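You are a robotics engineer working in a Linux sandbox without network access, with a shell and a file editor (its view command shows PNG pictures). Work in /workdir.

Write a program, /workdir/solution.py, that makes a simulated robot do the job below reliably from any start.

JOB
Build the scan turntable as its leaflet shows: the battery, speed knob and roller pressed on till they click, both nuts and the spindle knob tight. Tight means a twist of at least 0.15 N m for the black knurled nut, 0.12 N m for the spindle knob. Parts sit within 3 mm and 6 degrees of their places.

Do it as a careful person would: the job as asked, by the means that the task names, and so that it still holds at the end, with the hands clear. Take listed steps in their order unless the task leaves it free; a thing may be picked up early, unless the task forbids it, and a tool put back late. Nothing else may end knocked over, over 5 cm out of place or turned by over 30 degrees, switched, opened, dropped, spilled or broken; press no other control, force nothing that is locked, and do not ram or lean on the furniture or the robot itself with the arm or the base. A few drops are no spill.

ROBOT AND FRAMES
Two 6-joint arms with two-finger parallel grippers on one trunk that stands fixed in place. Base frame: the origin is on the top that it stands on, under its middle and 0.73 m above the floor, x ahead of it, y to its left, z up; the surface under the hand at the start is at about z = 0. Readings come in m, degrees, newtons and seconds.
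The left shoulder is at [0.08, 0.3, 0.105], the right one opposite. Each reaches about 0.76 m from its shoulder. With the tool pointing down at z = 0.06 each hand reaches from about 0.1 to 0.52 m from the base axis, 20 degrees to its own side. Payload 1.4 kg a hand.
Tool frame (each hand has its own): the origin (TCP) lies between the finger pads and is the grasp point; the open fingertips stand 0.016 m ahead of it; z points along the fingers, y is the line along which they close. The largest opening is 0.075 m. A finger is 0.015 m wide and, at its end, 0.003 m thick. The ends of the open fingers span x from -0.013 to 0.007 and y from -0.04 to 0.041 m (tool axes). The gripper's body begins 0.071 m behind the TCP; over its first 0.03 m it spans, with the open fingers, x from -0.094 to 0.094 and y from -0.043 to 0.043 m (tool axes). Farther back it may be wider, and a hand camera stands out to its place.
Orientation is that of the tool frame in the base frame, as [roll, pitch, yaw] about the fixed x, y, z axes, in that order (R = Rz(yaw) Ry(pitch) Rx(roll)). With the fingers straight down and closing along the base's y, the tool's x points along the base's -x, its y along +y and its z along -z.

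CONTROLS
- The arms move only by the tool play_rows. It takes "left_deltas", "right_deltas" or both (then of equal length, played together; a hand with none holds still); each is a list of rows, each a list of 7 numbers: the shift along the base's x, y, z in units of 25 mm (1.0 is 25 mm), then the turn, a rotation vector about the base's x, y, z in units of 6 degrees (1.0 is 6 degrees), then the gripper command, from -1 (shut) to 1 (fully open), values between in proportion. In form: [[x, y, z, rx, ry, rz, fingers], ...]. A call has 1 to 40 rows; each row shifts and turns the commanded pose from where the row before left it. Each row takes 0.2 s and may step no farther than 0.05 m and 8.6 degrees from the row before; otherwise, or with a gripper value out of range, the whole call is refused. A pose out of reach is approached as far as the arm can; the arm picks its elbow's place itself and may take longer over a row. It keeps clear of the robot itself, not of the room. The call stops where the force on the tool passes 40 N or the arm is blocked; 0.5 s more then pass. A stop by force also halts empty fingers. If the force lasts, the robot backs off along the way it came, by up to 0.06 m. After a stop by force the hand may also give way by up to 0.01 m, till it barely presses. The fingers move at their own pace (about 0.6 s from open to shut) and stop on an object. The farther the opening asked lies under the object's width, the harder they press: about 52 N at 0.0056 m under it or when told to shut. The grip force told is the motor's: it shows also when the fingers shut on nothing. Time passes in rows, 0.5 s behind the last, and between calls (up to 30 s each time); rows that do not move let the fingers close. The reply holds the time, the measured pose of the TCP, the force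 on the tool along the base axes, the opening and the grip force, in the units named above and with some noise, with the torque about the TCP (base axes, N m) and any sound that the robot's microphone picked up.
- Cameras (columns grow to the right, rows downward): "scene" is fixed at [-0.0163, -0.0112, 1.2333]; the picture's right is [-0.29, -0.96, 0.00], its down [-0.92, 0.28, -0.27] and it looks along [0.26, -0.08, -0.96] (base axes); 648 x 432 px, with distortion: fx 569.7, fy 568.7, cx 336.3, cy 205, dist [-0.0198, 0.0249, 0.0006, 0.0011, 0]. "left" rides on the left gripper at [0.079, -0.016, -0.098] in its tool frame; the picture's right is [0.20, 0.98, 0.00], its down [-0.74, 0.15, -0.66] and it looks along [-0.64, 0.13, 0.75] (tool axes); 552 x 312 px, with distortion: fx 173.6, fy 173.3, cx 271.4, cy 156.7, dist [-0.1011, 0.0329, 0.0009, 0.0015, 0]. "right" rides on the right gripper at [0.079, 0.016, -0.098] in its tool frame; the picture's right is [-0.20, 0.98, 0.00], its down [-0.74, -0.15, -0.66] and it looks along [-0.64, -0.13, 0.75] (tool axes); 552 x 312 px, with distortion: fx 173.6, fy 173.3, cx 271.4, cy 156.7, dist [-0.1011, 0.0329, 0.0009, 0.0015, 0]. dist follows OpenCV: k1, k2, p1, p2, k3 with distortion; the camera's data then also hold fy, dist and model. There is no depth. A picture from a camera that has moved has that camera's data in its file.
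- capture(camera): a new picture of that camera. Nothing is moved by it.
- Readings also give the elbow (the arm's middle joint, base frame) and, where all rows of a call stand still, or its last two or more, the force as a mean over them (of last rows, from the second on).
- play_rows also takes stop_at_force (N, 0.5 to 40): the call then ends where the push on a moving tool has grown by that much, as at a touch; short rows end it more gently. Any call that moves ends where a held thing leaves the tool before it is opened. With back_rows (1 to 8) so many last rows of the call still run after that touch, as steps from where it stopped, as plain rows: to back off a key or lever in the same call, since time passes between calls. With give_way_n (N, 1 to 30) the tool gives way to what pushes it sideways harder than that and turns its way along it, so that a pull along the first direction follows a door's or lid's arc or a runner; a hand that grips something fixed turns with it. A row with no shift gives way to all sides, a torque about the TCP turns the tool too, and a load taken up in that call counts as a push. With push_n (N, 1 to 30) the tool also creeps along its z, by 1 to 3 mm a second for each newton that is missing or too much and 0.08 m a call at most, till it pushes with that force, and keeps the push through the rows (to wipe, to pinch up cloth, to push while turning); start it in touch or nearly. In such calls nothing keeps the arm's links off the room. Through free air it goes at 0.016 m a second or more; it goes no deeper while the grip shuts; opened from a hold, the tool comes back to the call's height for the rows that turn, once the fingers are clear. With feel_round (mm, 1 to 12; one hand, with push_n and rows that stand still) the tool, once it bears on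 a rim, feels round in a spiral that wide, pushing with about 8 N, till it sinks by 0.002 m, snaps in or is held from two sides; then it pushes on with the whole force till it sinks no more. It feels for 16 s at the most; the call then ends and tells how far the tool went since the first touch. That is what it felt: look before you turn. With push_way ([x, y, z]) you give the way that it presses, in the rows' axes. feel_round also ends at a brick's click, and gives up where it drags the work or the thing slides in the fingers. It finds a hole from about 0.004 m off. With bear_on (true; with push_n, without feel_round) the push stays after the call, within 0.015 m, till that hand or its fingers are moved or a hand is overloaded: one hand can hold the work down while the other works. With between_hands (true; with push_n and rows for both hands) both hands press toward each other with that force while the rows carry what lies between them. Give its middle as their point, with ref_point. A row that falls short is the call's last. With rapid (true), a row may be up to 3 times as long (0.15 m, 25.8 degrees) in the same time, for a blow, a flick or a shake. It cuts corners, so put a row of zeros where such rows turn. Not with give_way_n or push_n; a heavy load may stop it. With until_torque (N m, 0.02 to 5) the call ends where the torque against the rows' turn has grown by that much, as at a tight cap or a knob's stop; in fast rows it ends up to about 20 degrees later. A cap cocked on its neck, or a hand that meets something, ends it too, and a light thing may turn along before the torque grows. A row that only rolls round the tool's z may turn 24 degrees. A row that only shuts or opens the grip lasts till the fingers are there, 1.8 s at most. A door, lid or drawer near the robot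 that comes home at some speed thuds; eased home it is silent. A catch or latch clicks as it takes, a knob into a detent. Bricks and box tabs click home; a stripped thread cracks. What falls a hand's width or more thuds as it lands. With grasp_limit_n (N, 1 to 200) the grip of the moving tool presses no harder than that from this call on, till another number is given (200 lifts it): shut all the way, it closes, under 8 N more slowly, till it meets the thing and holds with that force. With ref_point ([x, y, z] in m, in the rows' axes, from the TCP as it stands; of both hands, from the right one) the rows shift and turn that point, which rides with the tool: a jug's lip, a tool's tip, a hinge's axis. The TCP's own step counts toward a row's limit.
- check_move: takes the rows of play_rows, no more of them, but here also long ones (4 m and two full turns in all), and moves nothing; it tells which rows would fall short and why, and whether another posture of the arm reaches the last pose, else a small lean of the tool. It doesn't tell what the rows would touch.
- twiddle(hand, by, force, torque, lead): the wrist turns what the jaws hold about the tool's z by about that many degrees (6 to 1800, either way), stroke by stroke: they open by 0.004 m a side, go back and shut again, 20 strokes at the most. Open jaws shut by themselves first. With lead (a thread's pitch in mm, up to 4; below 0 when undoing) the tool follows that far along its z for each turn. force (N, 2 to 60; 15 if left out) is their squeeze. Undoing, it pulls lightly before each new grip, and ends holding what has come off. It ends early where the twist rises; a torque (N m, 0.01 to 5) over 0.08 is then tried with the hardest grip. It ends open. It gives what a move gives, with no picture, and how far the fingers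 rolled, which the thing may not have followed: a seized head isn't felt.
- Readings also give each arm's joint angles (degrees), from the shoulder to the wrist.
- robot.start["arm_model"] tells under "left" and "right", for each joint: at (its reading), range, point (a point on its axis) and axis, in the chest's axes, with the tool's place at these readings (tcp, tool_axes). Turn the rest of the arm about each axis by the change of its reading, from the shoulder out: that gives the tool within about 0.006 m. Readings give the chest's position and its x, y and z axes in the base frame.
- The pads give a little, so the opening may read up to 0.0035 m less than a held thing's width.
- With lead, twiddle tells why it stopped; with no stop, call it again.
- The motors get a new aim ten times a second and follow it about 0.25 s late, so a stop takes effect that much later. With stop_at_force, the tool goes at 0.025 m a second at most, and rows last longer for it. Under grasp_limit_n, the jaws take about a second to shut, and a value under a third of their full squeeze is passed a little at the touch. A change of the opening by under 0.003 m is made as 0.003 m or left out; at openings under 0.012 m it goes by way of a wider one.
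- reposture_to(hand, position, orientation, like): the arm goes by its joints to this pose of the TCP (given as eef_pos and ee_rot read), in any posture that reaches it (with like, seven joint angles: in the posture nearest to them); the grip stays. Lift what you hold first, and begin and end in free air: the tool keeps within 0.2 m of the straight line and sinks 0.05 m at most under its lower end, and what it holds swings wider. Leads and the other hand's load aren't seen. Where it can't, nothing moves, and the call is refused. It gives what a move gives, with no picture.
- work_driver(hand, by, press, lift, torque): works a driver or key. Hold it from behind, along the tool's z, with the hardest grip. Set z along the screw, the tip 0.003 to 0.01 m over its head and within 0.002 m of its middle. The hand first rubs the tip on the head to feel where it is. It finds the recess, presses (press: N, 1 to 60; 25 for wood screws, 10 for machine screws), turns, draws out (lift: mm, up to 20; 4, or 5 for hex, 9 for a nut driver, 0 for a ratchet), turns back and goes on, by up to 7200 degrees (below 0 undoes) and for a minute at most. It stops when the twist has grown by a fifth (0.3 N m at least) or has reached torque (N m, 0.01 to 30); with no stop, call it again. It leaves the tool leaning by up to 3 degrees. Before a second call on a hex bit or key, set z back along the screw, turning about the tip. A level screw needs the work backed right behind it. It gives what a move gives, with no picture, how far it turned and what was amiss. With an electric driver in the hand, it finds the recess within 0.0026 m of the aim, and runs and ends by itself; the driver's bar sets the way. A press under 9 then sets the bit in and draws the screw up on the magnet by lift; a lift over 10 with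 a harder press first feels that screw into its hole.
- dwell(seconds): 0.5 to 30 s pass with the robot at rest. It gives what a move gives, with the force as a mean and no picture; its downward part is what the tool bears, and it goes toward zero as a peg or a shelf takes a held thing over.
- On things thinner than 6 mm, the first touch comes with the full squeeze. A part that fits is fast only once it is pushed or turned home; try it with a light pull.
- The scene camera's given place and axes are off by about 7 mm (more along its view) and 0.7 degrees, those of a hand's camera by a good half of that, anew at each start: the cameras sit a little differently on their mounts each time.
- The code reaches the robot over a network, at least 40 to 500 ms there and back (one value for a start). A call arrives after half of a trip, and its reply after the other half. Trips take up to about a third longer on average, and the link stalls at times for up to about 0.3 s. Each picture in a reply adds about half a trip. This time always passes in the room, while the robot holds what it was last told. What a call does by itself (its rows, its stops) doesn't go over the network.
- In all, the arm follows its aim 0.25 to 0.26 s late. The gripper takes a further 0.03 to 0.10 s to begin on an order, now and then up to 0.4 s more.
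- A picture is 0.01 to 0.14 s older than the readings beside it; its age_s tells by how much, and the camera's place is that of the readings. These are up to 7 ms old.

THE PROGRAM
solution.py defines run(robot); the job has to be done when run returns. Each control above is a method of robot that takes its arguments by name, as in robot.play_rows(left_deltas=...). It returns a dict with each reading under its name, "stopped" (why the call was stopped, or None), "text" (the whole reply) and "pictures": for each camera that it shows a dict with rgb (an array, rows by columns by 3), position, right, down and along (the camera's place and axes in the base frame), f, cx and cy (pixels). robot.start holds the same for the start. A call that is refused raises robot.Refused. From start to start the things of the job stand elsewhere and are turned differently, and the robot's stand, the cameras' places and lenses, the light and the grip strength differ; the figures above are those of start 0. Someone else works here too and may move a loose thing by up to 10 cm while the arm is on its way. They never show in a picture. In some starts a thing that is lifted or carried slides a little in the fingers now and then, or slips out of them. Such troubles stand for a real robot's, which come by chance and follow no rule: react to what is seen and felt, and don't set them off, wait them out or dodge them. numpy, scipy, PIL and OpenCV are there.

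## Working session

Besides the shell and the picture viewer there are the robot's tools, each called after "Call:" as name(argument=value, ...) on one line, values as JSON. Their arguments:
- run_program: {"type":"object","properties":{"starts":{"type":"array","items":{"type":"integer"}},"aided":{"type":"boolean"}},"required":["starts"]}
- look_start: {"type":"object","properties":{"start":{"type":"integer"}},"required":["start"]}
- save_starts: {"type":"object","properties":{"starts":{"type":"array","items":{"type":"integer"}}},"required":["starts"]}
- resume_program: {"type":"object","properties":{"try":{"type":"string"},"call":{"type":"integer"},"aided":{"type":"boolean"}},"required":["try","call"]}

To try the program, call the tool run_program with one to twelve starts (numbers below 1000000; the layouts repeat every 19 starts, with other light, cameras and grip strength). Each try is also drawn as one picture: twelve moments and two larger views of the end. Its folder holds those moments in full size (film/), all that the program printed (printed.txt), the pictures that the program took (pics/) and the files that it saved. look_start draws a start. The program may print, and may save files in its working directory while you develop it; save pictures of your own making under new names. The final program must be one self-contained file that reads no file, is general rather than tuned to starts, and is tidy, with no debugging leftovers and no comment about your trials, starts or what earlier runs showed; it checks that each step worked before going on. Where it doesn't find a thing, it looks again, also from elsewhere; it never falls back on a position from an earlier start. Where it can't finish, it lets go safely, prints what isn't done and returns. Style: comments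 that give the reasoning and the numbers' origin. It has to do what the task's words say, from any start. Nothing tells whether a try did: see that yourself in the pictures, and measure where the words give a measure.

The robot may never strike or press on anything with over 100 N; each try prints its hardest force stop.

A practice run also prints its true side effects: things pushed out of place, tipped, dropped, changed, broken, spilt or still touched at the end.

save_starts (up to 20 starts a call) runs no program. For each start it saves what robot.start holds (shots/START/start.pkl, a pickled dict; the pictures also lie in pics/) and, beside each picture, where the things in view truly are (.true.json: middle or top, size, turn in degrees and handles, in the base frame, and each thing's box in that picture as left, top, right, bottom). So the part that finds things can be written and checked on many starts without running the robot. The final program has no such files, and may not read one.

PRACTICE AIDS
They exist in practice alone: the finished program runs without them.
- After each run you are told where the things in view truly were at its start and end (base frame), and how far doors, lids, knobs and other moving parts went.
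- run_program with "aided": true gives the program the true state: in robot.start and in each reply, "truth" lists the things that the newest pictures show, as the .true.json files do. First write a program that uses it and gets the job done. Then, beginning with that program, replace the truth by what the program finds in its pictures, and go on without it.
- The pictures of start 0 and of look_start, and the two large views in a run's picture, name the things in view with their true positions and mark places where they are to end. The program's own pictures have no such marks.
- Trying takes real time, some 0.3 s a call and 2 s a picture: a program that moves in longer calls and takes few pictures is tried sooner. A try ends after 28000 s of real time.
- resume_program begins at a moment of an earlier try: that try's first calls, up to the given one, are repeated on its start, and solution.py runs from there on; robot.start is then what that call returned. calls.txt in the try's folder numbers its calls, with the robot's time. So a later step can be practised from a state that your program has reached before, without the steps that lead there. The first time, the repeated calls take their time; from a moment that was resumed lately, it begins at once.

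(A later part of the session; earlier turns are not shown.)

```bash
cd /workdir/dev; cat src/j_hand.py
```

```text
# ---------------------------------------------------------------------------
# Holding, inserting and tightening a part.
# ---------------------------------------------------------------------------

class Hold:
    """A part between the fingers; `grip` is its pose in the tool frame.  Against the dark base the
    edges of dark parts mislead, so the grip is measured over the mat, at the part's `origin`."""

    def __init__(self, arm, part):
        self.arm, self.kind, self.width, self.origin = arm, part.shape, arm.opening, part.pose
        # The fingers have centred the part, and squared it if it has flat sides.
        self.grip = inverse(arm.tool) @ part.pose
        if len(self.kind.grips) < len(YAWS):
            self.grip = self.grip @ standing(0, 0, wrapped(np.arctan2(-self.grip[1, 0], self.grip[1, 1]), np.pi / 2))
        self.grip[1, 3] -= carry(self.grip, self.kind.level * UP[None])[0, 1]

    @property
    def thing(self):
        return Thing(self.kind, self.arm.tool @ self.grip)

    @property
    def load(self):
        return carry(self.grip, self.kind.hull)

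    @property
    def lost(self):
        return self.arm.opening < self.width - 4 * MM

    def fits(self, view, others):
        """Two fits of the part: as if it sat as before, and as if it had slid along the pads or pivoted between them."""
        tool, guess = self.arm.tool, self.thing.pose
        axes, arm = tool[:3, :3], guess[:3, 3] - carry(tool, PINCH[None])[0]
        stayed = Fit(view, self.kind, guess, spread(np.array([1, 0.4, 0.7]) * MM, np.array([0.4, 0.5, 0.8]) * DEG, axes, arm), others)
        doubt = spread(np.array([3, 0.5, 4]) * MM, np.array([1.5, 7, 2]) * DEG, axes, arm)
        slid = search_fit(view, self.kind, guess, doubt, others) if stayed.match < 0.85 else stayed
        note('held', kind=self.kind, cam=view.pose, tool=tool, w=self.arm.opening, pose=stayed.pose, slid=slid.pose, guess=guess, m0=stayed.match, match=slid.match)  # DEV
        if self.lost:
            raise Setback(f'the {self.kind.name} slipped out')
        return stayed, slid

    def measure(self, others):
        """Measures how the part sits in the fingers now."""
        stayed, slid = self.fits(self.arm.look(), others)
        fit = slid if slid.match > stayed.match + 0.08 else stayed
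        if fit.match < 0.3:
            raise Setback(f'the {self.kind.name} is not in the fingers as it was')
        self.grip = inverse(self.arm.tool) @ fit.pose


class Insertion:
    """Brings a held part from above its place into it.

    The fits are tighter than the arm is exact, the pins have flat tops, and friction stops the arm
    from sliding under load.  So the part is set on lightly, and lifted and set on elsewhere if it
    did not go in.  `errors` are guesses of how far the part truly is from where it is reckoned; each
    miss makes some of them less likely, and the next try goes where most of the rest agree."""

    PUSH = 11 * MM  # A command this far below the part presses it with 4 to 10 N.

    def __init__(self, table, hold, step, turn):
        self.table, self.hold, self.arm, self.step, self.turn = table, hold, hold.arm, step, turn
        self.drift = np.zeros(2)  # How far the part lands from where it is sent.
        self.arm.sounds = ''
        self.arm.learn()
        view = self.arm.look()
        stayed, slid = hold.fits(view, [table.build])
        self.in_doubt = slid.match > stayed.match + 0.15 and length(gap(slid.pose, stayed.pose)[:3]) > 1.5 * MM
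        self.sight_seat(view)
        # A single camera is least sure along its line of sight; one guess in four is a wild one.
        sight = unit(self.seat[:3, :3].T @ (view.eye - hold.thing.pose[:3, 3]))
        draws = RANDOM.normal(size=(3000, 4)) * RANDOM.choice([1, 1, 1, 2.2], (3000, 1))
        self.errors = 0.45 * MM * draws[:, :3] + 1.2 * MM * draws[:, 3:] * sight
        self.odds = np.full(len(draws), 1 / len(draws))

    def sight_seat(self, view):
        self.seat = self.table.sight_base(view, self.step, self.hold.thing) @ self.table.place(self.step, self.turn)
        tool = self.tool_for(np.zeros(2), self.step.seat)
        joints = self.arm.link.inverse(np.array([tool, self.tool_for(np.zeros(2), self.step.top + 5 * MM)]))
        if not np.all(self.arm.reaches(joints, 0)) or self.arm.clearances(
                self.table.terrain(self.arm), joints[0], self.arm.opening).min() < -1.5 * MM:
            raise Setback(f'the {self.hold.kind.name} cannot be fitted as it is held')

    def tool_for(self, spot, height, lean=np.zeros(3)):
        """The tool's pose that sets the part's foot this far off the seat's middle and above the table."""
        return self.seat @ pose([*(spot - self.drift), height - self.step.seat], turn(lean)) @ inverse(self.hold.grip)

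    def where(self):
        """The foot's offset from the seat's middle, and its height above the table, as reckoned."""
        return (inverse(self.seat) @ self.hold.thing.pose)[:3, 3] + self.step.seat * UP

    @property
    def height(self):
        return self.where()[2] + self.odds @ self.errors[:, 2]

    @property
    def clicked(self):
        return 'snap' in self.arm.sounds

    def peck(self, spot, depth, trust):
        """Lifts the part and lowers it at a spot.  A little swing to the side in between makes every
        joint come from the same side each time, so that the drift repeats and can be allowed for."""
        over = self.tool_for(spot, self.step.top + 5 * MM)
        over = raised(over, max(0.0, self.arm.sent[2, 3] - over[2, 3]))
        side = 2 * MM * self.arm.link.frames(self.arm.joints)[2][1]
        lift = raised(self.arm.sent, over[2, 3] - self.arm.sent[2, 3])
        self.arm.slide(lift, shifted(over, side), over, self.tool_for(spot, depth), step=5 * MM)
        self.drift += trust * (self.where()[:2] - spot)
        note('peck', spot=spot, at=self.where(), h=self.height, F=self.arm.force, up=self.arm.held_up, depth=depth)  # DEV

    def chances(self, spots, play):
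        """For each spot and each guess, the chance that the part goes in there."""
        return 0.9 / (1 + (length(spots[..., None, :] + self.errors[:, :2]) / play) ** 4)

    def best_spot(self):
        spots = -RANDOM.choice(self.errors[:, :2], 200, p=self.odds)
        return spots[np.argmax(self.chances(spots, self.step.play + 0.3 * MM) @ self.odds)]

    def missed(self, at):
        """Most misses end on the rim, and so tell the error in height; some wedge higher or lower."""
        on_rim = np.exp(-0.5 * ((at[2] + self.errors[:, 2] - self.step.rim) / (0.6 * MM)) ** 2) + 0.03
        self.odds *= (1 - self.chances(at[:2], self.step.play)) * on_rim
        self.odds /= self.odds.sum()

    def rock(self, spot):
        """Wobbles the part under the push, to free it where it has wedged."""
        depth = self.where()[2] - self.PUSH
        ways = [np.array([np.cos(a), np.sin(a)]) for a in np.arange(9) * np.pi / 4]
        tools = [self.tool_for(spot + 1.5 * MM * way, depth, 2 * DEG * np.array([-way[1], way[0], 0])) for way in ways]
        self.arm.slide(*tools, self.tool_for(spot, depth))

    def sink(self, goal):
        """Lowers a part that has gone in; tells whether it came down to this height."""
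        spot, rocks = self.where()[:2], 0
        for _ in range(14):
            if self.arm.held_up < 0.6 * self.PUSH:
                self.arm.slide(self.tool_for(spot, self.where()[2] - 1.2 * self.PUSH), step=4 * MM)
            elif self.height > goal + 1.5 * MM and rocks < 3 and not self.clicked:
                self.rock(spot)
                rocks += 1
            else:
                break
            note('sink', at=self.where(), h=self.height, F=self.arm.force, up=self.arm.held_up, rocks=rocks)  # DEV
        return self.height < goal + 3 * MM

    def press(self):
        """Presses till the catch clicks.  The catches take some 16 N; from 28 N on the fingers slide."""
        for force in 15, 20, 24, 28:
            if not self.clicked:
                self.arm.push(self.hold.thing.pose[:3, 3], force)
                note('press', at=self.where(), h=self.height, F=self.arm.force, up=self.arm.held_up, snap=self.clicked)  # DEV
        self.arm.relax()
        return self.clicked

    def run(self, tries):
        """Tells whether the part went in; if not, it is left in the air."""
        step = self.step
        self.peck(np.zeros(2), step.top + 4 * MM, 0.8)  # In the air, to learn the drift.
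        shallow = step.finish == 'screw' or step.rim - step.seat < 6 * MM
        if shallow:
            # The part goes in by only 3 mm; to tell that, the rim is felt first, well off the middle.
            self.peck(6.5 * MM * (self.seat[:3, :3].T @ self.arm.tool[:3, 1])[:2], step.rim - self.PUSH, 0.3)
            self.missed(self.where())
        entry = 1.6 * MM if shallow else 3.5 * MM
        for _ in range(tries):
            self.peck(self.best_spot(), step.rim - self.PUSH, 0.35)
            if self.hold.lost:
                raise Setback(f'the {self.hold.kind.name} slipped out')
            if self.clicked:
                return True
            if self.height > step.rim - entry:
                self.missed(self.where())
            elif step.finish == 'click':
                if self.sink(step.seat + 3 * MM) and self.press():
                    return True
            elif step.finish == 'screw' or self.sink(step.seat):
                return True
        self.arm.slide(raised(self.arm.sent, self.arm.held_up + step.top + 8 * MM - self.where()[2]))
        return False


class Tightening:
    """Screws down a part that sits on its thread, by strokes about the thread's axis.  The tool
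    mostly leans, so the robot's own twiddling, which turns about the tool's axis, would not do."""

    PITCH = 1 * MM
    TIGHT = 0.27  # N m: well over the 0.15 asked for, as the reading is good to 0.06.

    def __init__(self, table, hold, step, turn):
        self.table, self.hold, self.arm, self.step, self.turn = table, hold, hold.arm, step, turn
        self.base = table.sight_base(self.arm.look(), step, hold.thing)
        self.top = (inverse(self.base) @ hold.thing.pose)[2, 3]
        self.turned, self.idle = 0.0, []

    def postures(self, angles, sunk=0.0):
        """Joint angles that turn the part by these angles from how it was set on."""
        height = max(self.step.seat, self.top - self.PITCH * self.turned / (2 * np.pi)) - sunk
        places = standing(*self.table.place(self.step)[:2, 3], self.turn + angles, height)
        return self.arm.link.inverse(self.base @ places @ inverse(self.hold.grip))

    def span(self):
        """The angles of the longest stroke that the arm and the room allow."""
        angles = np.arange(70, -71, -5) * DEG
        low = np.nan_to_num(self.postures(angles, self.top - self.step.seat))
        fine = np.isfinite(tool_costs(self.arm, self.table.terrain(self.arm), self.arm.link.forward(low),
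                                      self.hold.width + 10 * MM, 8 * MM))
        middle = len(angles) // 2
        return angles[middle + 1 - np.logical_and.accumulate(fine[middle::-1]).sum():
                      middle + np.logical_and.accumulate(fine[middle:]).sum()]

    @property
    def angle(self):
        return wrapped(yaw_of(inverse(self.base) @ self.hold.thing.pose) - self.turn)

    @property
    def twist(self):
        """The torque beyond what the joints' friction shows in a free stroke."""
        return self.arm.torque[2] - np.clip(np.median(self.idle or [0.1]), 0, 0.3)

    def stroke(self, angles, near_end=False):
        """Turns the part through these angles, pushing it lightly down; tells whether it got tight.
        Near the end the twist grows by 0.012 N m a degree, so there it goes by small steps."""
        start = self.angle
        while len(angles) and self.twist < self.TIGHT:
            path = angles[:1] if near_end or self.twist > 0.1 else angles
            stop = self.arm.attempt(self.postures(path, 2 * MM), 0.8, until_torque=0.3)
            angles = angles[1:][angles[1:] < self.angle] if stop else angles[len(path):]
            note('stroke', stop=stop, T=self.arm.torque[2], F=self.arm.force, reached=self.angle, at=(inverse(self.base @ self.table.place(self.step)) @ self.hold.thing.pose)[:3, 3], w=self.arm.opening)  # DEV
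        self.turned += max(0.0, start - self.angle)
        if self.twist < 0.1:
            self.idle.append(self.arm.torque[2])
        return self.twist >= self.TIGHT

    def take_anew(self, angles, look):
        """Lets go, turns the hand back to the first of these angles, and grips again."""
        arm, hold = self.arm, self.hold
        here = self.angle
        arm.goal, arm.span = arm.joints, hold.width + 10 * MM
        arm.follow([arm.goal] * 2 + [*self.postures(np.r_[here, angles[angles > here][::-1]])], 0.8)
        if look:
            self.base = self.table.sight_base(arm.look(), self.step, Thing(hold.kind, self.table.base @ self.table.place(self.step)))
            arm.follow(self.postures(angles[:1]))
        arm.settle(PINCH, 1.5 * MM)
        arm.set_fingers(0)
        if hold.lost:
            raise Setback(f'the {hold.kind.name} is not on its thread')

    def run(self):
        """A twist counts as tight only if it comes again with the next grip."""
        angles = self.span()
        if len(angles) < 6:
            raise Setback(f'there is no room to turn the {self.hold.kind.name}')
        was_tight = self.stroke(angles[angles < 0])
        for count in range(1, 100):
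            self.take_anew(angles, count % 5 == 0)
            before = self.turned
            tight = self.stroke(angles[1:], was_tight)
            if tight and was_tight and self.turned - before < 45 * DEG:
                return
            if self.turned > 11 * 2 * np.pi:  # The threads have about six turns.
                break
            was_tight = tight
        raise Setback(f'the {self.hold.kind.name} does not get tight')
```

```bash
cd /workdir/dev; cat src/k_job.py src/i_plan.py
```

```text
# ---------------------------------------------------------------------------
# The job.
# ---------------------------------------------------------------------------

OVER_PARTS = 0.085  # With the TCP this high, the fingers pass over any loose part, wherever it is.


class Job:
    def __init__(self, robot):
        self.robot, self.arms = robot, [Arm(robot, side) for side in ('left', 'right')]
        self.table, self.hold, self.done = Table(self.arms), None, 0
        self.scene_error = np.eye(4)  # From where the scene camera is said to be to where it is.

    # Getting about.

    def travel(self, arm, goal):
        """Takes an arm to these joint angles, with the other one parked."""
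        for other in self.arms:
            if other is not arm:
                self.park(other)
        self.cross(arm, goal)

    def cross(self, arm, goal):
        if not arm.reaches(goal, 0):
            raise Setback(f'the {arm.side} arm cannot reach there')
        load = self.hold.load if self.hold and self.hold.arm is arm else np.zeros((0, 3))
        floor = OVER_PARTS + np.max(-load @ arm.tool[2, :3] - 0.02, initial=0)
        way, lack = arm.route(self.table.terrain(arm), goal, load, floor)
        if lack > 3 * MM: say('route lacks', round(lack * 1e3))  # DEV
        if lack > 0.02:
            raise Setback(f'the {arm.side} arm has no clear way')
        arm.follow(way, 0.8 if len(load) else 1.0)

    def park(self, arm):
        if length(arm.goal - PARKED) > 5 * DEG:
            self.cross(arm, PARKED)

    # Looking.

    def overlook(self):
        """A picture of the scene camera, with the arms out of its way."""
        for arm in self.arms:
            self.park(arm)
        view = View(self.robot.capture(camera='scene')['pictures']['scene'])
        view.pose = self.scene_error @ view.told
        return view

    def outlooks(self):
        """Pictures of the table by the hands, as each raised arm swings over it."""
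        for arm in self.arms:
            for swing in 0, 25, 50:
                arm.follow(np.radians([swing, 0, 80, 85, 90, 0]), 1.0)
                yield arm.look()
            arm.follow(PARKED, 1.0)

    def locate_base(self, overview):
        for view in itertools.chain([overview], self.outlooks()):
            base = find_base(self.table.scan(view, with_build=True), Assembly(self.table.fitted))
            if base is not None:
                self.table.base = base
                return
        raise Setback('the base is nowhere to be seen')

    def vantages(self, arm, target, distances, margin):
        """Postures, in random order and above all loose parts, from which a hand looks down at a point."""
        terrain = self.table.terrain(arm, [block((0, 600), (-700, 700), (0, 55))])
        postures, cameras = arm.vantages(terrain, target, distances, margin)
        return RANDOM.permutation(postures[unit(cameras[:, :3, 3] - target)[:, 2] > 0.5])

    def peer(self, target):
        """A picture of a point by the nearer hand that can see it, or None."""
        for arm in sorted(self.arms, key=lambda arm: length(arm.link.points[0] - target)):
            for joints in self.vantages(arm, target, (0.16, 0.2, 0.25), 0.015):
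                if not self.table.build.hides(target[None], (arm.link.forward(joints) @ arm.mount)[:3, 3])[0]:
                    self.travel(arm, joints)
                    return arm.look()

    def calibrate(self):
        """Has each hand look at the base from the postures that tell most about the arm's errors."""
        calibration = Calibration(self.arms, self.table.base)
        for arm in self.arms:
            seen = 0
            for _ in range(14):
                # Until the first pictures are in, the hand may be 2 cm from where it is reckoned.
                distances, margin = ((0.25, 0.29, 0.33), 0.03) if seen < 2 else ((0.18, 0.23, 0.29), 0.015)
                postures = self.vantages(arm, raised(self.table.base, 0.03)[:3, 3], distances, margin)[:60]
                self.travel(arm, max(postures, key=lambda joints: calibration.gain(arm, joints), default=PARKED))
                seen += calibration.learn(arm.look())
                self.table.base = calibration.base()
                if seen == 8:
                    break
            else:
                raise Setback(f'the {arm.side} hand does not recognise the base')

    def get_bearings(self):
        """Finds the base and the fixtures, and calibrates the arms and then the scene camera on the base."""
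        view = self.overlook()
        self.locate_base(view)
        first = self.table.base
        self.table.chart(view)
        self.calibrate()
        view, base = self.overlook(), self.table.base
        # The scene camera's given pose is off by about 7 mm and 0.7 degrees.
        fit = search_fit(view, BASE, base, spread(8 * MM, 0.7 * DEG, arm=base[:3, 3] - view.eye))
        note('scene', match=fit.match, pose=fit.pose, first=first, base=base)  # DEV
        if fit.match < 0.55 or length(np.subtract(*view.project(np.array([fit.pose, first])[:, :3, 3]))) > 4:
            raise Setback('the base was moved during calibration')
        self.scene_error = base @ inverse(fit.pose)
        view.pose = self.scene_error @ view.told
        self.table.chart(view)

    def survey(self, kind):
        """Brings the table up to date, and hunts with the hands for a part of this kind if none shows."""
        table, view = self.table, self.overlook()
        if Fit(table.scan(view, with_build=True).view, table.build.shape, table.base, spread(2 * MM, 0.5 * DEG)).match < 0.45:
            self.locate_base(view)
        table.take_stock(view)
        for target in table.hiding_places():
            if table.parts(kind):
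                return
            view = self.peer(target)
            if view:
                table.examine(view, target)
        if not table.parts(kind):
            raise Setback(f'no loose {kind.name} is to be seen')

    # Handling.

    def pick(self, move):
        arm, part, kind, table = move.arm, move.part, move.part.shape, self.table
        arm.span, rise = min(WIDEST, move.width + SPARE), headroom(kind, part.pose)
        self.travel(arm, arm.lifted(arm.link.inverse(raised(part.pose @ move.grip, rise)), OVER_PARTS))
        arm.learn()
        table.examine(arm.look(), part.pose[:3, 3])
        if part not in table.parts(kind) or part.worth < SURE:
            raise Setback(f'the {kind.name} is not where it was seen')
        if not np.isfinite(tool_costs(arm, table.terrain(arm), (part.pose @ move.grip)[None], arm.span, rise, 2 * MM)[0]):
            raise Setback(f'there is no room for this grip on the {kind.name}')
        way = [raised(part.pose @ move.grip, rise)]
        for _ in range(3):
            arm.slide(*way, raised(part.pose @ move.grip, 1 * MM))
            arm.settle(PINCH, 1.3 * MM)
            # The second view comes from another side, and so mends the first one's error in depth.
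            view = arm.look()
            fit = search_fit(view, kind, part.pose, part.doubt + spread(0.7 * MM, 0.2 * DEG), table.around(part))
            note('low', kind=kind, cam=view.pose, tool=arm.tool, w=arm.opening, pose=fit.pose, guess=part.pose, match=fit.match)  # DEV
            if fit.match < 0.4:
                raise Setback(f'the {kind.name} is not between the fingers')
            way, off, part.pose = [], length(gap(fit.pose, part.pose)[:2]), fit.pose
            if off < 2 * MM:
                break
        arm.set_fingers(0)
        # The pads give by up to 3.5 mm.
        if not -4.5 * MM < arm.opening - move.width < 2.5 * MM:
            arm.set_fingers(move.width + SPARE)
            raise Setback(f'the fingers did not close on the {kind.name}')
        self.hold = Hold(arm, part)
        table.loose.remove(part)
        arm.rise(15 * MM)
        self.hold.measure([table.build])

    def bring(self, place, height=0.0):
        """Takes the held part to this pose, or above it if the TCP is to be at this height."""
        arm = self.hold.arm
        self.travel(arm, arm.lifted(arm.link.inverse(place @ inverse(self.hold.grip)), height))
        if self.hold.lost:
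            raise Setback(f'the {self.hold.kind.name} slipped out')

    def let_go(self):
        hold, arm, self.hold = self.hold, self.hold.arm, None
        clear = headroom(hold.kind, hold.thing.pose)
        arm.relax()
        arm.set_fingers(hold.width + 12 * MM)
        arm.rise(clear)

    def set_down(self, place):
        arm = self.hold.arm
        self.bring(raised(place, 20 * MM))
        arm.learn()
        self.hold.measure([self.table.build])
        arm.slide(raised(place, 2 * MM) @ inverse(self.hold.grip))
        for _ in range(4):
            if arm.held_up < 4 * MM:
                arm.slide(raised(arm.sent, -4 * MM))
        self.table.loose.append(Sighting(self.hold.kind, levelled(self.hold.thing.pose), quality=SURE))
        self.let_go()

    def insert(self, step, turn):
        hold, table = self.hold, self.table
        for attempt, tries in enumerate((8, 14, 24)):
            if attempt:  # The part may have shifted in the fingers.
                self.bring(raised(hold.origin, 20 * MM))
                hold.measure([table.build])
            above = lambda: raised(table.base @ table.place(step, turn), step.top - step.seat + 10 * MM)
            # A first look from above all pins tells whether the base is still where it was.
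            self.bring(above(), 0.15)
            table.sight_base(hold.arm.look(), step, hold.thing)
            self.bring(above())
            insertion = Insertion(table, hold, step, turn)
            if (attempt or not insertion.in_doubt) and insertion.run(tries):
                return
        raise Setback(f'the {hold.kind.name} does not go into its place')

    def inspect(self, arm, step, place):
        """Looks whether a part sits in its place: with the hand that has left it, and in doubt from elsewhere."""
        for attempt in range(3):
            top = raised(self.table.base @ place, step.kind.height)[:3, 3]
            view = self.peer(top) if attempt else arm.look()
            if not view:
                continue
            base = self.table.sight_base(view, step, Thing(step.kind, self.table.base @ place))
            others = [Thing(Assembly(self.table.fitted), base)]
            seated = Fit(view, step.kind, base @ place, spread(0.6 * MM, 1 * DEG), others)
            astray = search_fit(view, step.kind, base @ place, spread(6 * MM, 3 * DEG), others)
            note('inspect', kind=step.kind, cam=view.pose, tool=view.arm.tool, w=view.arm.opening, pose=seated.pose, off=gap(astray.pose, base @ place), match=seated.match, m1=astray.match, count=seated.count, place=place)  # DEV
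            if seated.match > max(0.45, astray.match - 0.12):
                return True
        if astray.match > 0.55:
            self.table.loose.append(Sighting(step.kind, astray.pose))
        return False

    def fit(self, step, turn):
        hold = self.hold
        self.insert(step, turn)
        felt = step.finish == 'screw' or 'snap' in hold.arm.sounds
        if step.finish == 'screw':
            self.hold = None  # It must not be lifted any more.
            Tightening(self.table, hold, step, turn).run()
            self.hold = hold
        self.let_go()
        place = self.table.place(step, turn)
        if not felt and not self.inspect(hold.arm, step, place):
            raise Setback(f'the {step.kind.name} does not sit in its place')
        self.table.fitted.append(Thing(step.kind, place))

    def put_back(self):
        """Sets the held part down where it came from, or else on the nearest bare spot."""
        arm, hold = self.hold.arm, self.hold
        arm.rise(hold.kind.height + 0.03)
        terrain, origin = self.table.terrain(arm), hold.origin[:3, 3]
        spots = [origin] * int(origin[2] < 5 * MM) + self.table.bare_spots(terrain, hold.kind, origin)
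        for spot in spots:
            places = standing(*spot[:2], yaw_of(hold.origin) + YAWS * DEG)
            costs = tool_costs(arm, terrain, places @ inverse(hold.grip), hold.width + 12 * MM, 0.025)
            if costs.min() < 9:
                return self.set_down(places[np.argmin(costs)])
        raise Setback(f'there is no room to set the {hold.kind.name} down')

    def recover(self):
        """Sets down what is still held, and brings the hands clear."""
        if self.hold and not self.hold.lost:
            self.put_back()
        self.hold = None
        for arm in self.arms:
            if length(arm.goal - PARKED) > 5 * DEG:
                arm.relax()
                arm.set_fingers(max(arm.span, arm.opening + 10 * MM))
                arm.rise(0.03)
                self.park(arm)

    def persist(self, action, tries):
        """Runs an action till it gives True, with the count of the setbacks so far as its argument."""
        setbacks, tidy = 0, True
        for _ in range(tries):
            try:
                if not tidy:
                    self.recover()
                tidy = True
                if action(setbacks):
                    return
            except (Setback, self.robot.Refused) as setback:
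                print(f'Trying anew: {setback}.')
                note('setback', text=str(setback), tb=traceback.format_exc())  # DEV
                setbacks, tidy = setbacks + 1, False
        raise Setback('there were too many setbacks')

    def advance(self, step, setbacks):
        """Makes one move for a step; tells whether that completed it."""
        self.survey(step.kind)
        move = plan_move(self.table, self.arms, step, 0.4 * setbacks)
        note('move', kind=step.kind, arm=move.arm.side, cost=move.cost, spot=move.spot, grip=move.grip, turn=move.turn, pose=move.part.pose)  # DEV
        self.pick(move)
        if move.spot is None:
            self.fit(step, move.turn)
        else:
            self.set_down(pose(move.spot, about(2, move.turn)))
        return move.spot is None

    def prepare(self):
        for arm in self.arms:
            arm.follow([arm.lifted(arm.joints, 0.22), PARKED], 1.0)
        self.persist(lambda setbacks: self.get_bearings() or True, 3)

    def work(self, step):
        self.persist(lambda setbacks: self.advance(step, setbacks), 12)

    def run(self):
        self.prepare()
        for step in STEPS:
            self.work(step)
            self.done += 1
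        for arm in self.arms:
            self.park(arm)


def run(robot):
    Job(robot).run()


# ---------------------------------------------------------------------------
# Choosing the arm and the grip.  A grip is a yaw and a tilt of the tool in the part's frame; the
# tilt is about the line along which the fingers close, and lets the arm reach farther.
# ---------------------------------------------------------------------------

YAWS = np.arange(0, 360, 15)
TILTS = np.array([-30, -20, -10, 0, 6, 12, 18, 24, 30, 36, 45, 54])
PINCH = np.array([1, 0, 11]) * MM  # The middle of the pads' ends, 5 mm behind the fingertips.
TIP_BALLS = 40                     # So many of the hand's balls fill the fingers' ends.
SPARE = 18 * MM                    # The fingers come down this much wider open than a part is.


def grip_pose(kind, yaw, tilt):
    rotation = about(2, yaw * DEG) @ about(1, -tilt * DEG) @ TOOL_DOWN
    return pose(kind.level * UP - rotation @ PINCH, rotation)


def headroom(kind, place):
    """The rise from a grip that brings the fingertips 12 mm above the part."""
    return carry(place, kind.hull)[:, 2].max() - carry(place, kind.level * UP[None])[0, 2] + 17 * MM


def tool_costs(arm, terrain, tools, opening, rise, leeway=0.0):
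    """How awkward each pose of the tool is; infinite where it, or the pose `rise` above it, won't do.
    A pose that was chosen before is given some `leeway`, for what a closer look has shifted."""
    low, high = arm.link.inverse(tools), arm.link.inverse(raised(tools, rise))
    room = np.minimum(arm.link.room(low), arm.link.room(high))
    # With a nearly straight elbow the arm is too soft and too vague; near 140 degrees it meets itself.
    slack = 1000 * leeway * DEG
    fine = (room > 3 * DEG - slack) & (low[..., 2] > 25 * DEG - 4 * slack) & (high[..., 2] > 20 * DEG - 4 * slack)
    costs = np.full(fine.shape, np.inf)
    if fine.any():
        clear = arm.clearances(terrain, low[fine], min(opening, WIDEST))
        tips, rest = clear[:, :TIP_BALLS].min(1), clear[:, TIP_BALLS:].min(1)
        lean = np.pi - lean_of(tools[fine])
        cost = (np.exp(-tips / (3 * MM)) + 3 * np.exp(-rest / (6 * MM)) + 2 * np.exp(-room[fine] / (8 * DEG))
                + ((lean - 10 * DEG) / (22 * DEG)) ** 2 + np.exp((low[fine][:, 2] - 138 * DEG) / (5 * DEG)))
        costs[fine] = np.where((tips > -1 * MM - leeway) & (rest > 3 * MM - leeway), cost, np.inf)
    return costs


def grip_costs(arm, terrain, kind, place, rise=None, spare=SPARE):
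    """Costs of all grips (by tilt and yaw) on a part at this place."""
    tools = place @ grip_pose(kind, *np.meshgrid(YAWS, TILTS))
    return tool_costs(arm, terrain, tools, max(kind.grips.values()) + spare, rise or headroom(kind, place))


def place_costs(arm, terrain, step, place):
    costs = grip_costs(arm, terrain, step.kind, place, step.top - step.seat + 10 * MM, 8 * MM)
    if step.finish == 'screw':
        # A thread takes few strokes only if the hand has room to turn both ways.
        fine = np.isfinite(costs)
        strokes = sum(np.logical_and.accumulate([np.roll(fine, way * i, 1) for i in range(1, 6)]).sum(0) for way in (-1, 1))
        costs = np.where(strokes >= 3, costs + 8 / np.maximum(strokes, 1), np.inf)
    return costs


def carry_costs(kind, here, there):
    """Costs of taking a part between two places, by its turn on the way, the tilt and the grip's yaw."""
    allowed = np.where(np.isin(YAWS, list(kind.grips)), 0, np.inf)
    return np.array([here + allowed + np.roll(there, -i, 1) for i in range(len(YAWS))])


class Move:
    """Taking a part by a grip and turning it by `turn`: to its place, or to a `spot` on the table
    from which a better grip or the other arm can take it there."""

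    def __init__(self, arm, part, costs, spot=None, extra=0.0):
        self.arm, self.part, self.spot, self.costs = arm, part, spot, costs + extra
        self.choose()

    def choose(self):
        turn_index, *self.index = np.unravel_index(np.argmin(self.costs), self.costs.shape)
        tilt, yaw = TILTS[self.index[0]], YAWS[self.index[1]]
        self.cost, self.turn = self.costs.min(), YAWS[turn_index] * DEG
        self.grip, self.width = grip_pose(self.part.shape, yaw, tilt), self.part.shape.grips.get(yaw)

    def rule_out(self, other):
        """Drops the grip of another move, which the robot won't make."""
        if self.arm is other.arm and self.part is other.part:
            self.costs[:, other.index[0], other.index[1]] = np.inf


def plan_move(table, arms, step, variety):
    """The best next move for a step.  `variety` adds random costs, so that a retry goes another way."""
    kind, place, parts = step.kind, table.base @ table.place(step), table.parts(step.kind)
    noise = lambda: variety * RANDOM.random((len(TILTS), len(YAWS))) + variety * RANDOM.random()
    terrains = {arm: table.terrain(arm) for arm in arms}
    ends = {arm: place_costs(arm, terrains[arm], step, place) + noise() for arm in arms}
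    picks = {(arm, part): grip_costs(arm, terrains[arm], kind, part.pose) + noise() for arm in arms for part in parts}
    same = np.where(YAWS % kind.period == 0, 0, np.inf)[:, None, None]
    moves = [Move(arm, part, carry_costs(kind, costs, ends[arm]) + same) for (arm, part), costs in picks.items()]
    detour = 2.5  # What setting a part down and taking it again costs by itself.
    if min(move.cost for move in moves) > 2 + detour:
        for spot in table.bare_spots(terrains[arms[0]], kind, place[:3, 3] * [0.7, 0.7, 0])[:40:2]:
            there = {arm: grip_costs(arm, terrains[arm], kind, pose(spot)) for arm in arms}
            onward = np.array([min((carry_costs(kind, np.roll(there[arm], -i, 1), ends[arm]) + same).min() for arm in arms)
                               for i in range(len(YAWS))])
            moves += [Move(arm, part, carry_costs(kind, costs, there[arm]) + onward[:, None, None], spot, detour)
                      for (arm, part), costs in picks.items()]
    for _ in range(60):
        best = min(moves, key=lambda move: move.cost)
        if not np.isfinite(best.cost):
            break
        if best.arm.admits(best.part.pose @ best.grip, best.width + SPARE):
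            return best
        for move in moves:
            move.rule_out(best)
        for move in moves:
            move.choose()
    raise Setback(f'no grip takes the {kind.name} to its place')
```

```bash
cd /workdir/dev; cat src/a_head.py src/c_kit.py src/f_arm.py
```

```text
"""Builds the scan turntable as its leaflet shows."""

import copy
import itertools

import cv2
import numpy as np
from scipy import ndimage
from scipy.optimize import least_squares
from scipy.spatial.transform import Rotation

MM = 0.001
DEG = np.pi / 180
UP = np.array([0.0, 0.0, 1.0])
RANDOM = np.random.default_rng(0)


class Setback(Exception):
    """Something did not go as planned; the step has to be taken up anew."""


# ---------------------------------------------------------------------------
# Poses: 4 x 4 matrices; all helpers also take stacks of them.
# ---------------------------------------------------------------------------

def turn(vector):
    """Rotation matrix of a rotation vector."""
    vector = np.asarray(vector, float)
    flat = Rotation.from_rotvec(vector.reshape(-1, 3)).as_matrix()
    return flat.reshape(vector.shape[:-1] + (3, 3))


def turn_vector(matrix):
    """Rotation vector of a rotation matrix."""
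    flat = Rotation.from_matrix(matrix.reshape(-1, 3, 3)).as_rotvec()
    return flat.reshape(matrix.shape[:-1])


def about(axis, angle):
    """Rotation about the x, y or z axis (0, 1, 2)."""
    return turn(np.asarray(angle, float)[..., None] * np.eye(3)[axis])


def pose(position=(0, 0, 0), rotation=np.eye(3)):
    position = np.asarray(position, float)
    out = np.zeros(np.broadcast_shapes(position.shape[:-1], rotation.shape[:-2]) + (4, 4))
    out[..., :3, :3], out[..., :3, 3], out[..., 3, 3] = rotation, position, 1
    return out


def standing(x, y, yaw=0.0, z=0.0):
    """Pose of an upright thing."""
    return pose(np.stack(np.broadcast_arrays(x, y, z), -1), about(2, yaw))


def inverse(t):
    back = np.swapaxes(t[..., :3, :3], -1, -2)
    return pose(-(back @ t[..., :3, 3:])[..., 0], back)


def carry(t, points):
    """Points (n x 3) taken through a pose, or through each pose of a stack."""
    return points @ np.swapaxes(t[..., :3, :3], -1, -2) + t[..., None, :3, 3]


def shifted(t, shift):
    return pose(t[..., :3, 3] + shift, t[..., :3, :3])


def raised(t, height):
    return shifted(t, np.asarray(height)[..., None] * UP)


def nudged(t, step):
    """The pose shifted by step[:3] and turned about its own origin by step[3:]."""
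    return pose(t[..., :3, 3] + step[..., :3], turn(step[..., 3:]) @ t[..., :3, :3])


def gap(a, b):
    """The step that nudges pose b into pose a."""
    spin = turn_vector(a[..., :3, :3] @ np.swapaxes(b[..., :3, :3], -1, -2))
    return np.concatenate([a[..., :3, 3] - b[..., :3, 3], spin], -1)


def yaw_of(t):
    return np.arctan2(t[..., 1, 0], t[..., 0, 0])


def levelled(t, z=0.0):
    """The upright pose at this height that is nearest to a pose."""
    return standing(*t[:2, 3], yaw_of(t), z)


def lean_of(t):
    """Angle between a pose's z axis and the vertical."""
    return np.arccos(np.clip(t[..., 2, 2], -1, 1))


def wrapped(angle, period=2 * np.pi):
    return (angle + period / 2) % period - period / 2


def length(v):
    return np.linalg.norm(v, axis=-1)


def unit(v):
    return v / (length(v)[..., None] + 1e-12)


def lever(arm):
    """Matrix that turns a step about one point into the same step about a point `arm` from it."""
    out = np.eye(6)
    out[:3, 3:] = np.cross(np.eye(3), arm).T
    return out


def spread(shift, spin, axes=np.eye(3), arm=np.zeros(3)):
    """Covariance of a step, from the standard deviations of a shift along and a turn about these
    axes; the step is taken about a point `arm` from the middle of that turn."""
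    root = lever(arm) @ np.kron(np.eye(2), axes) * np.r_[np.broadcast_to(shift, 3), np.broadcast_to(spin, 3)]
    return root @ root.T


def from_line(points, start, end):
    """Distances of points from the straight piece between two others."""
    off, run = points - start[..., None, :], (end - start)[..., None, :]
    return length(off - np.clip((off * run).sum(-1) / (run * run).sum(-1), 0, 1)[..., None] * run)


# ---------------------------------------------------------------------------
# The kit.  Sizes were measured by fitting these shapes to close pictures from all sides.
# ---------------------------------------------------------------------------

def thirds(radius, middle=0.0):
    return [(middle + radius * np.cos(a), radius * np.sin(a)) for a in np.radians([0, 120, 240])]


# Places on the base plate, whose x runs from the battery's end to the turntable's (mm).
FRAME, PINS, MOTOR_RING, AXLE, SPINDLE = (-88.6, 38), (-88.8, -34.5), (-29.6, 0), (1.2, 0), (52, 0)
STUDS = [(-29.6, -43.1), (-29.6, 43.1)]
POST_RINGS = thirds(48.2, SPINDLE[0])
PLATE = 13.5


def stepped_pin(at, *steps):
    """A pin on the plate, from the radius and the top of each of its steps."""
    lows = [PLATE] + [top for _, top in steps]
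    return [Cylinder(radius, low, top, 'metal', at=at) for (radius, top), low in zip(steps, lows)]


BASE = Shape(
    [Box((250, 140), 2.7, PLATE, 'dark', sign=1), Cylinder(17.3, PLATE, 25.2, 'metal', at=MOTOR_RING, sign=-1)]
    + [Cylinder(2.2, PLATE, 21, 'yellow', at=(PINS[0] + x, PINS[1]), sign=-1) for x in (-14, 14)]
    + [Cylinder(13.3, PLATE, 25.1, 'metal', at=at, sign=-1) for at in POST_RINGS]
    + [solid for at in STUDS for solid in stepped_pin(at, (6.4, 58), (2.7, 76.8))]
    + stepped_pin(AXLE, (6.7, 43.4), (3.9, 61.3)) + stepped_pin(SPINDLE, (9.1, 43.6), (5, 87.6), (2.4, 97.2)),
    rings=[(*MOTOR_RING, 14.1, 25.2, 1)] + [(*at, 9.3, 25.1, 1) for at in POST_RINGS],
    frames=[(*FRAME, 61.2, 39.5, 18.7, -1), (*FRAME, 53.4, 31.9, 18.7, 1)], pitch=3)


class Kind(Shape):
    """A kind of part.  It is gripped `level` above its foot, across one of its `widths` (along
    its y and, if there are two, along its x), or anyhow if the grip is `round`.  Turned by
    `period` degrees it is the same."""

    def __init__(self, name, solids, level, widths, round=True, period=15, **marks):
        super().__init__(solids, **marks)
        self.name, self.level, self.period = name, level * MM, period
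        self.grips = {yaw: widths[0] * MM for yaw in range(0, 360, 15)} if round else {
            yaw + half: width * MM for yaw, width in zip((0, 90), widths) for half in (0, 180) if width}
        # The turns in which it is looked for; a long thing takes finer ones.
        self.upright = standing(0, 0, np.arange(0, period, 15 if self.radius > 0.04 else 30) * DEG)


CONTROLLER = Kind('speed controller', [Box((45.7, 35.6), 0.6, 17.5, 'blue'), Cylinder(5.7, 17.5, 20.4, 'metal'),
                                       Cylinder(2.8, 20.4, 30.3, 'metal')], 11, (36, 46), round=False, period=180)
BATTERY = Kind('battery', [Box((51.6, 30), 0, 19.3, 'green')], 14, (30, 52), round=False, period=180,
               patches=[Box((42, 15), 19.3, 19.3, 'print')])
MOTOR = Kind('motor', [Cylinder(13.1, 0, 11, 'mirror'), Cylinder(13.2, 11, 23.5, 'copper'),
                       Cylinder(13.1, 23.5, 27.5, 'metal'), Cylinder(2.1, 27.5, 38.2, 'metal')], 21, (26,))
SPEED_KNOB = Kind('speed knob', [Cylinder(9.8, 0.5, 14.5, 'white')], 9, (20,))
ROLLER = Kind('roller', [Cylinder(8, 0.1, 12, 'orange')], 9, (16,))
IDLER = Kind('idler', [Cylinder(22.2, 0.8, 11.8, 'black')], 9, (44,),
             rings=[(0, 0, 17.3, 11.8, -1), (0, 0, 5, 11.8, 1)], patches=[Cylinder(17.3, 11.8, 11.8, 'yellow')])
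DRUM = Kind('drum', [Cylinder(28.2, 1, 12.1, 'white'), Cylinder(16.1, 12.1, 22.1, 'white')], 20.5, (32,),
            rings=[(0, 0, 5.6, 22.1, 1)])
POST = Kind('ball post', [Cylinder(9, 0, 44.2, 'dark'), Ball(5.6, 46.5, 'chrome')], 33, (18,))
BRIDGE = Kind('bridge', [Box((25.8, 110.3), 0, 10.1, 'red')], 8.5, (0, 26), round=False, period=180,
              rings=[(0, y, 4.1, 10.1, 1) for _, y in STUDS])
NUT = Kind('nut', [Cylinder(10.8, 0.5, 15.5, 'black')], 10, (22,), rings=[(0, 0, 3, 15.5, 1)])
BOSSES = thirds(48)
PLATTER = Kind('platter', [Cylinder(64, 0.5, 6, 'grey'), Cylinder(15, 6, 22, 'grey')]
               + [Cylinder(7.6, 6, 15.3, 'grey', at=at) for at in BOSSES], 16, (30,), period=120,
               rings=[(0, 0, 5.6, 22, 1)] + [(*at, 4.3, 15.3, 1) for at in BOSSES])
SPINDLE_KNOB = Kind('spindle knob', [Cylinder(15.8, 0.5, 13.5, 'mirror'), Cylinder(15.6, 13.5, 15.5, 'metal')], 10, (32,))
PEG = Kind('marker peg', [Cylinder(3.8, 0, 10, 'blue'), Cylinder(6.4, 10, 30.5, 'blue'), Ball(8, 36.7, 'white')], 27, (16,))


class Step:
    """A part and its place, `at` (mm) on the base or on the part that is its `host`.  Heights are
    of the part's foot above the table: it meets the pin or the hole's mouth at `rim` (and nothing
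    above `top`), goes in from up to `play` off, and ends at `seat`."""

    def __init__(self, kind, at, seat, rim, play, finish=None, host=None, top=None):
        self.kind, self.at, self.finish, self.host = kind, np.array(at) * MM, finish, host
        self.seat, self.rim, self.play, self.top = seat * MM, rim * MM, play * MM, (top or rim) * MM


# The leaflet's steps, in its order.
STEPS = [Step(CONTROLLER, PINS, 14, 22, 0.9), Step(BATTERY, FRAME, 14, 19, 1.3, 'click'),
         Step(MOTOR, MOTOR_RING, 14, 25.5, 1.5), Step(SPEED_KNOB, (0, 0), 35, 45, 0.9, 'click', CONTROLLER),
         Step(ROLLER, (0, 0), 44, 53, 0.9, 'click', MOTOR), Step(IDLER, AXLE, 44, 61.5, 1.1),
         Step(DRUM, SPINDLE, 44, 88, 1.3, top=97), *[Step(POST, at, 14, 25.5, 1.2) for at in POST_RINGS],
         Step(BRIDGE, MOTOR_RING, 58, 77, 1.5), *[Step(NUT, at, 68, 77, 1.5, 'screw') for at in STUDS],
         Step(PLATTER, SPINDLE, 66, 88, 1.3, top=97), Step(SPINDLE_KNOB, SPINDLE, 88, 97, 1.5, 'screw'),
         *[Step(PEG, at, 72, 81.5, 1.0, host=PLATTER) for at in BOSSES]]
KINDS = list(dict.fromkeys(step.kind for step in STEPS))


# ---------------------------------------------------------------------------
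# Driving an arm.
# ---------------------------------------------------------------------------

WIDEST = 0.075
# Friction keeps each joint this far behind its command (measured by reversing small steps).
SLACK = np.radians([0.25, 0.6, 0.5, 0.55, 0.43, 0.38])
# N m per radian that a joint is held off its command (from the readings while pressing on the base).
STIFFNESS = np.array([80, 80, 80, 10, 10, 10])
# Swung outward and raised, an arm is out of the other's way and of the scene camera's view.
PARKED = np.radians([-70, -10, 75, 80, 90, 0])
LINK_RADIUS = 0.04


class Arm:
    """Joint angles are those that the motors read.  `motors` turns them into the poses in which the
    robot reads and is commanded, `link` into true poses, as calibration has found them."""

    def __init__(self, robot, side):
        self.robot, self.side = robot, side
        self.link = self.motors = Linkage(robot.start['arm_model'][side], np.array(robot.start['chest position']))
        self.sounds = ''         # All that has been heard since this was last emptied.
        self.read(robot.start)
        self.mount = self.told_mount = inverse(self.tool) @ View(robot.start['pictures'][side]).told
        self.aim = self.joints   # The command, which the rows only ever shift.
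        self.goal = self.joints  # What the joints should read by now.
        self.lag = np.zeros(6)   # The way in which each joint last moved.
        self.bias = np.zeros(6)  # What it takes beyond the slack to bring the joints to their goal.
        self.span = WIDEST       # The opening that is asked for.

    def read(self, reply):
        value = lambda name: np.array(reply[f'{self.side}_{name}'], float)
        self.joints = np.radians(value('joint angles'))[JOINTS]
        self.sharpen(pose(value('eef_pos'), Rotation.from_euler('xyz', value('ee_rot'), degrees=True).as_matrix()))
        self.force, self.torque, self.opening = value('wrist_force'), value('ft_torque'), float(value('opening'))
        self.sounds += str(reply.get('heard') or '')

    def sharpen(self, told):
        """The joint angles are rounded more coarsely than the tool's pose."""
        finer = self.motors.inverse(told)
        if np.all(np.abs(finer - self.joints) < 2 * DEG):
            self.joints = finer

    @property
    def tool(self):
        return self.link.forward(self.joints)

    @property
    def sent(self):
        """Where the tool was last sent."""
        return self.link.forward(self.goal)

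    @property
    def held_up(self):
        """How far the tool stands above where it was sent: a measure of how hard it presses."""
        return self.tool[2, 3] - self.sent[2, 3]

    def pieces(self, with_hand):
        """Convex pieces that cover the arm, with the plate that it stands on."""
        tool, points, _ = self.link.frames(self.joints)
        foot, ball = points[0] * [1, 1, 0], Ball(1.4 * LINK_RADIUS / MM, 0, 'dark').surface(0.02)
        ends = [*points[1:5 if with_hand else 4]]
        links = [np.vstack([a + ball, b + ball]) for a, b in zip(ends, ends[1:])]
        hand = [carry(tool, piece) for piece in hand_pieces(self.opening)]
        return [foot + block((-40, 40), (-104, 104), (0, 4))] + links + hand * with_hand

    def reaches(self, joints, margin=3 * DEG):
        return self.link.room(joints) > margin

    def rows(self, aims, pace, span):
        """Rows that command these motor angles in turn, `pace` times as long as they may be."""
        course = [self.aim]
        for aim in aims:
            ends = self.motors.forward(np.linspace(course[-1], aim, 9))
            steps = gap(ends[1:], ends[:-1])
            count = 8 * max(length(steps[:, :3]).max() / 0.046, length(steps[:, 3:]).max() / (8.2 * DEG)) / pace
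            course += list(np.linspace(course[-1], aim, max(1, int(np.ceil(count))) + 1)[1:])
        poses = self.motors.forward(np.array(course))
        steps = gap(poses[1:], poses[:-1]) / np.repeat([0.025, 6 * DEG], 3)
        return np.c_[steps, np.full(len(steps), 2 * span / WIDEST - 1)].tolist()

    def admits(self, tool, span):
        """Asks the robot whether it would let the hand come to this pose, or finds it too near its body."""
        joints = self.link.inverse(tool)
        rows = self.rows([self.lifted(joints, 0.12), joints], 2, min(span, WIDEST))
        return 'fall short' not in self.robot.check_move(**{f'{self.side}_deltas': rows[:40]})['text']

    def drive(self, aims, pace, **options):
        """Gives why the robot stopped short of the last of these motor angles, or None."""
        rows = self.rows(aims, pace, self.span)
        for first in range(0, len(rows), 40):
            reply = self.robot.play_rows(**{f'{self.side}_deltas': rows[first:first + 40]}, **options)
            self.read(reply)
            if reply['stopped'] or 'out of reach' in reply['text']:
                # The robot then takes its command back to where the arm stands.
                self.aim = self.goal = self.joints
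                self.lag = np.zeros(6)
                return reply['stopped'] or 'out of reach'
        self.aim = aims[-1]
        return None

    def attempt(self, path, pace=0.3, **options):
        """Moves through these joint angles, commanding each joint ahead by its slack.  Gives why
        the robot stopped short, or None."""
        path, aims = np.atleast_2d(path), []
        if not np.all(self.reaches(path, -3 * DEG)):
            raise Setback(f'the {self.side} arm cannot reach there')
        for goal in path:
            self.lag = np.where(np.abs(goal - self.goal) > 0.06 * DEG, np.sign(goal - self.goal), self.lag)
            self.goal = goal
            aims.append(goal + self.bias + SLACK * self.lag)
        return self.drive(aims, pace, **options)

    def follow(self, path, pace=0.3):
        stop = self.attempt(path, pace)
        if stop:
            raise Setback(stop)

    def slide(self, *tools, step=8 * MM, pace=0.3):
        """Moves the tool in straight lines through these poses, by at most `step` a row."""
        way = [self.sent]
        for tool in tools:
            run = gap(tool, way[-1])
            count = 1 + int(max(length(run[:3]), 0.1 * length(run[3:])) / step)
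            way += list(nudged(way[-1], np.linspace(0, 1, count + 1)[1:, None] * run))
        self.follow(self.link.inverse(np.array(way[1:])), pace)

    def rise(self, height):
        """Goes straight up from where the tool stands, as far as the arm reaches."""
        path = self.link.inverse(raised(self.tool, np.linspace(0, height, 2 + int(height / (8 * MM)))))
        path = path[np.logical_and.accumulate(self.reaches(path, 0))]
        if len(path):
            self.follow(path)

    def push(self, point, force):
        """Presses straight down on a point that the tool bears on.  A command straight below it would
        also push sideways, as the wrist is so much softer than the arm."""
        goal = self.joints - force * self.link.jacobian(self.joints, point[None])[2] / STIFFNESS
        goal = np.clip(goal, self.link.low + 2 * DEG, self.link.high - 2 * DEG)
        self.follow([goal] * 3, 0.2)

    def relax(self):
        """Takes the pressure off what the tool bears on."""
        self.goal, self.lag = self.joints, np.zeros(6)
        self.follow(self.goal)

    def set_fingers(self, span):
        self.span = float(np.clip(span, 0, WIDEST))
        self.follow(self.goal)

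    def learn(self):
        """In free air, takes what the joints lack of their goal into the bias.  Each move scatters by
        0.2 degrees in every joint, so misses of that size count only half."""
        miss = self.goal - self.joints
        self.bias = self.bias + miss - 0.5 * np.clip(miss, -0.4 * DEG, 0.4 * DEG)

    def settle(self, point, within):
        """Corrects the command until a point of the tool (in its frame) is where it was sent."""
        for _ in range(4):
            miss = gap(self.sent @ pose(point), self.tool @ pose(point))
            if length(miss[:2]) < within and abs(miss[2]) < within + MM and length(miss[3:]) < 1.2 * DEG:
                break
            self.learn()
            lack = self.goal - self.joints
            self.lag = np.where(np.abs(lack) > 0.12 * DEG, np.sign(lack), 0.5 * self.lag)
            self.follow(self.goal)

    def look(self):
        """A picture from the hand, with the fingers masked."""
        view = View(self.robot.capture(camera=self.side)['pictures'][self.side])
        self.sharpen(view.told @ inverse(self.told_mount))
        view.arm, view.joints, view.pose = self, self.joints, self.tool @ self.mount
        for piece in hand_pieces(self.opening):
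            view.blank(carry(self.tool, piece), 3)
        return view

    def clearances(self, terrain, joints, opening, load=np.zeros((0, 3))):
        """For each of a stack of postures, the room around each of the balls that fill the hand
        (its tips first) and the arm's links, and around the points of a load."""
        tool, points, _ = self.link.frames(joints)
        hand = np.vstack([finger_balls(opening), body_balls(self.mount[:3, 3]), np.c_[load, np.zeros(len(load))]])
        middles = carry(tool, hand[:, :3])
        # The robot halts a hand 30 to 70 mm from the middle of its own upper arm, so room there counts half.
        own = (np.minimum(from_line(middles, points[..., 1, :], points[..., 2, :]),
                          from_line(middles, points[..., 1, :], points[..., 0, :] * [1, 1, 0])) - hand[:, 3] - 0.025) / 2
        shares = [(1, 0.7)] + [(2, share) for share in np.linspace(0, 1, 6)] + [(3, 1)]
        links = np.stack([points[..., i, :] * (1 - s) + points[..., i + 1, :] * s for i, s in shares], -2)
        return np.concatenate([np.minimum(terrain.distance(middles) - hand[:, 3], own),
                               terrain.distance(links) - LINK_RADIUS], -1)

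    def lifted(self, joints, height):
        """The posture with the TCP straight above at this height; the tool leans outward if it has to."""
        tool = self.link.forward(joints)
        if tool[2, 3] >= height:
            return joints
        outward = -self.link.frames(joints)[2][1]
        tools = pose([*tool[:2, 3], height], turn(np.radians(np.arange(0, 76, 3))[:, None] * outward) @ tool[:3, :3])
        options = self.link.inverse(tools)
        options = options[self.reaches(options, 1 * DEG)]
        return options[0] if len(options) else joints

    def route(self, terrain, goal, load=np.zeros((0, 3)), floor=0.0, margin=0.018):
        """Joint angles of a clear way to a goal: up to `floor` at least, across and down, as low as will
        do.  Near its ends a way may be as tight as they are.  Gives the way and how much room it lacks."""
        best = None
        for height in np.r_[floor, np.arange(max(floor, 0.03) + 0.02, 0.28, 0.03)]:
            sides = []
            for end in self.goal, goal:
                low = self.link.forward(end)[2, 3]
                sides.append([end] + [self.lifted(end, z) for z in np.arange(height, low + 0.005, -0.03)[::-1]])
            way = np.array(sides[0] + sides[1][::-1])
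            fine = np.vstack([np.linspace(a, b, 2 + int(np.abs(b - a).max() / (1.5 * DEG))) for a, b in zip(way, way[1:])])
            clear = self.clearances(terrain, fine, self.span or self.opening, load)
            points = self.link.forward(fine)[:, :3, 3]
            needed = np.min([clear[i] - 2 * MM + 0.2 * length(points - points[i])[:, None] for i in (0, -1)], 0)
            lack = (np.minimum(needed, margin) - clear).max()
            if best is None or lack < best[1] - MM:
                best = way[1:], lack
            if lack <= 2 * MM:
                break
        return best

    def vantages(self, terrain, target, distances, margin, slants=(20,)):
        """Clear postures in which the camera sees a point from these distances, `slants` degrees off
        the tool's z (at 39 the fingers are in the way).  Gives them and the cameras' poses."""
        grid = np.meshgrid(np.arange(0, 360, 15), np.arange(-20, 61, 10), (-20, 0, 20), slants, distances)
        yaw, tilt, bank, slant, distance = (axis.ravel() for axis in grid)
        rotation = about(2, yaw * DEG) @ about(1, -tilt * DEG) @ about(0, bank * DEG) @ TOOL_DOWN
        sight = distance[:, None] * np.c_[-np.sin(slant * DEG), 0 * slant, np.cos(slant * DEG)] + self.mount[:3, 3]
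        joints = self.link.inverse(pose(target - (rotation @ sight[..., None])[..., 0], rotation))
        joints = joints[self.reaches(joints, 6 * DEG)]
        if len(joints):
            joints = joints[self.clearances(terrain, joints, WIDEST).min(1) > margin]
        return joints, self.link.forward(joints) @ self.mount if len(joints) else np.zeros((0, 4, 4))
```

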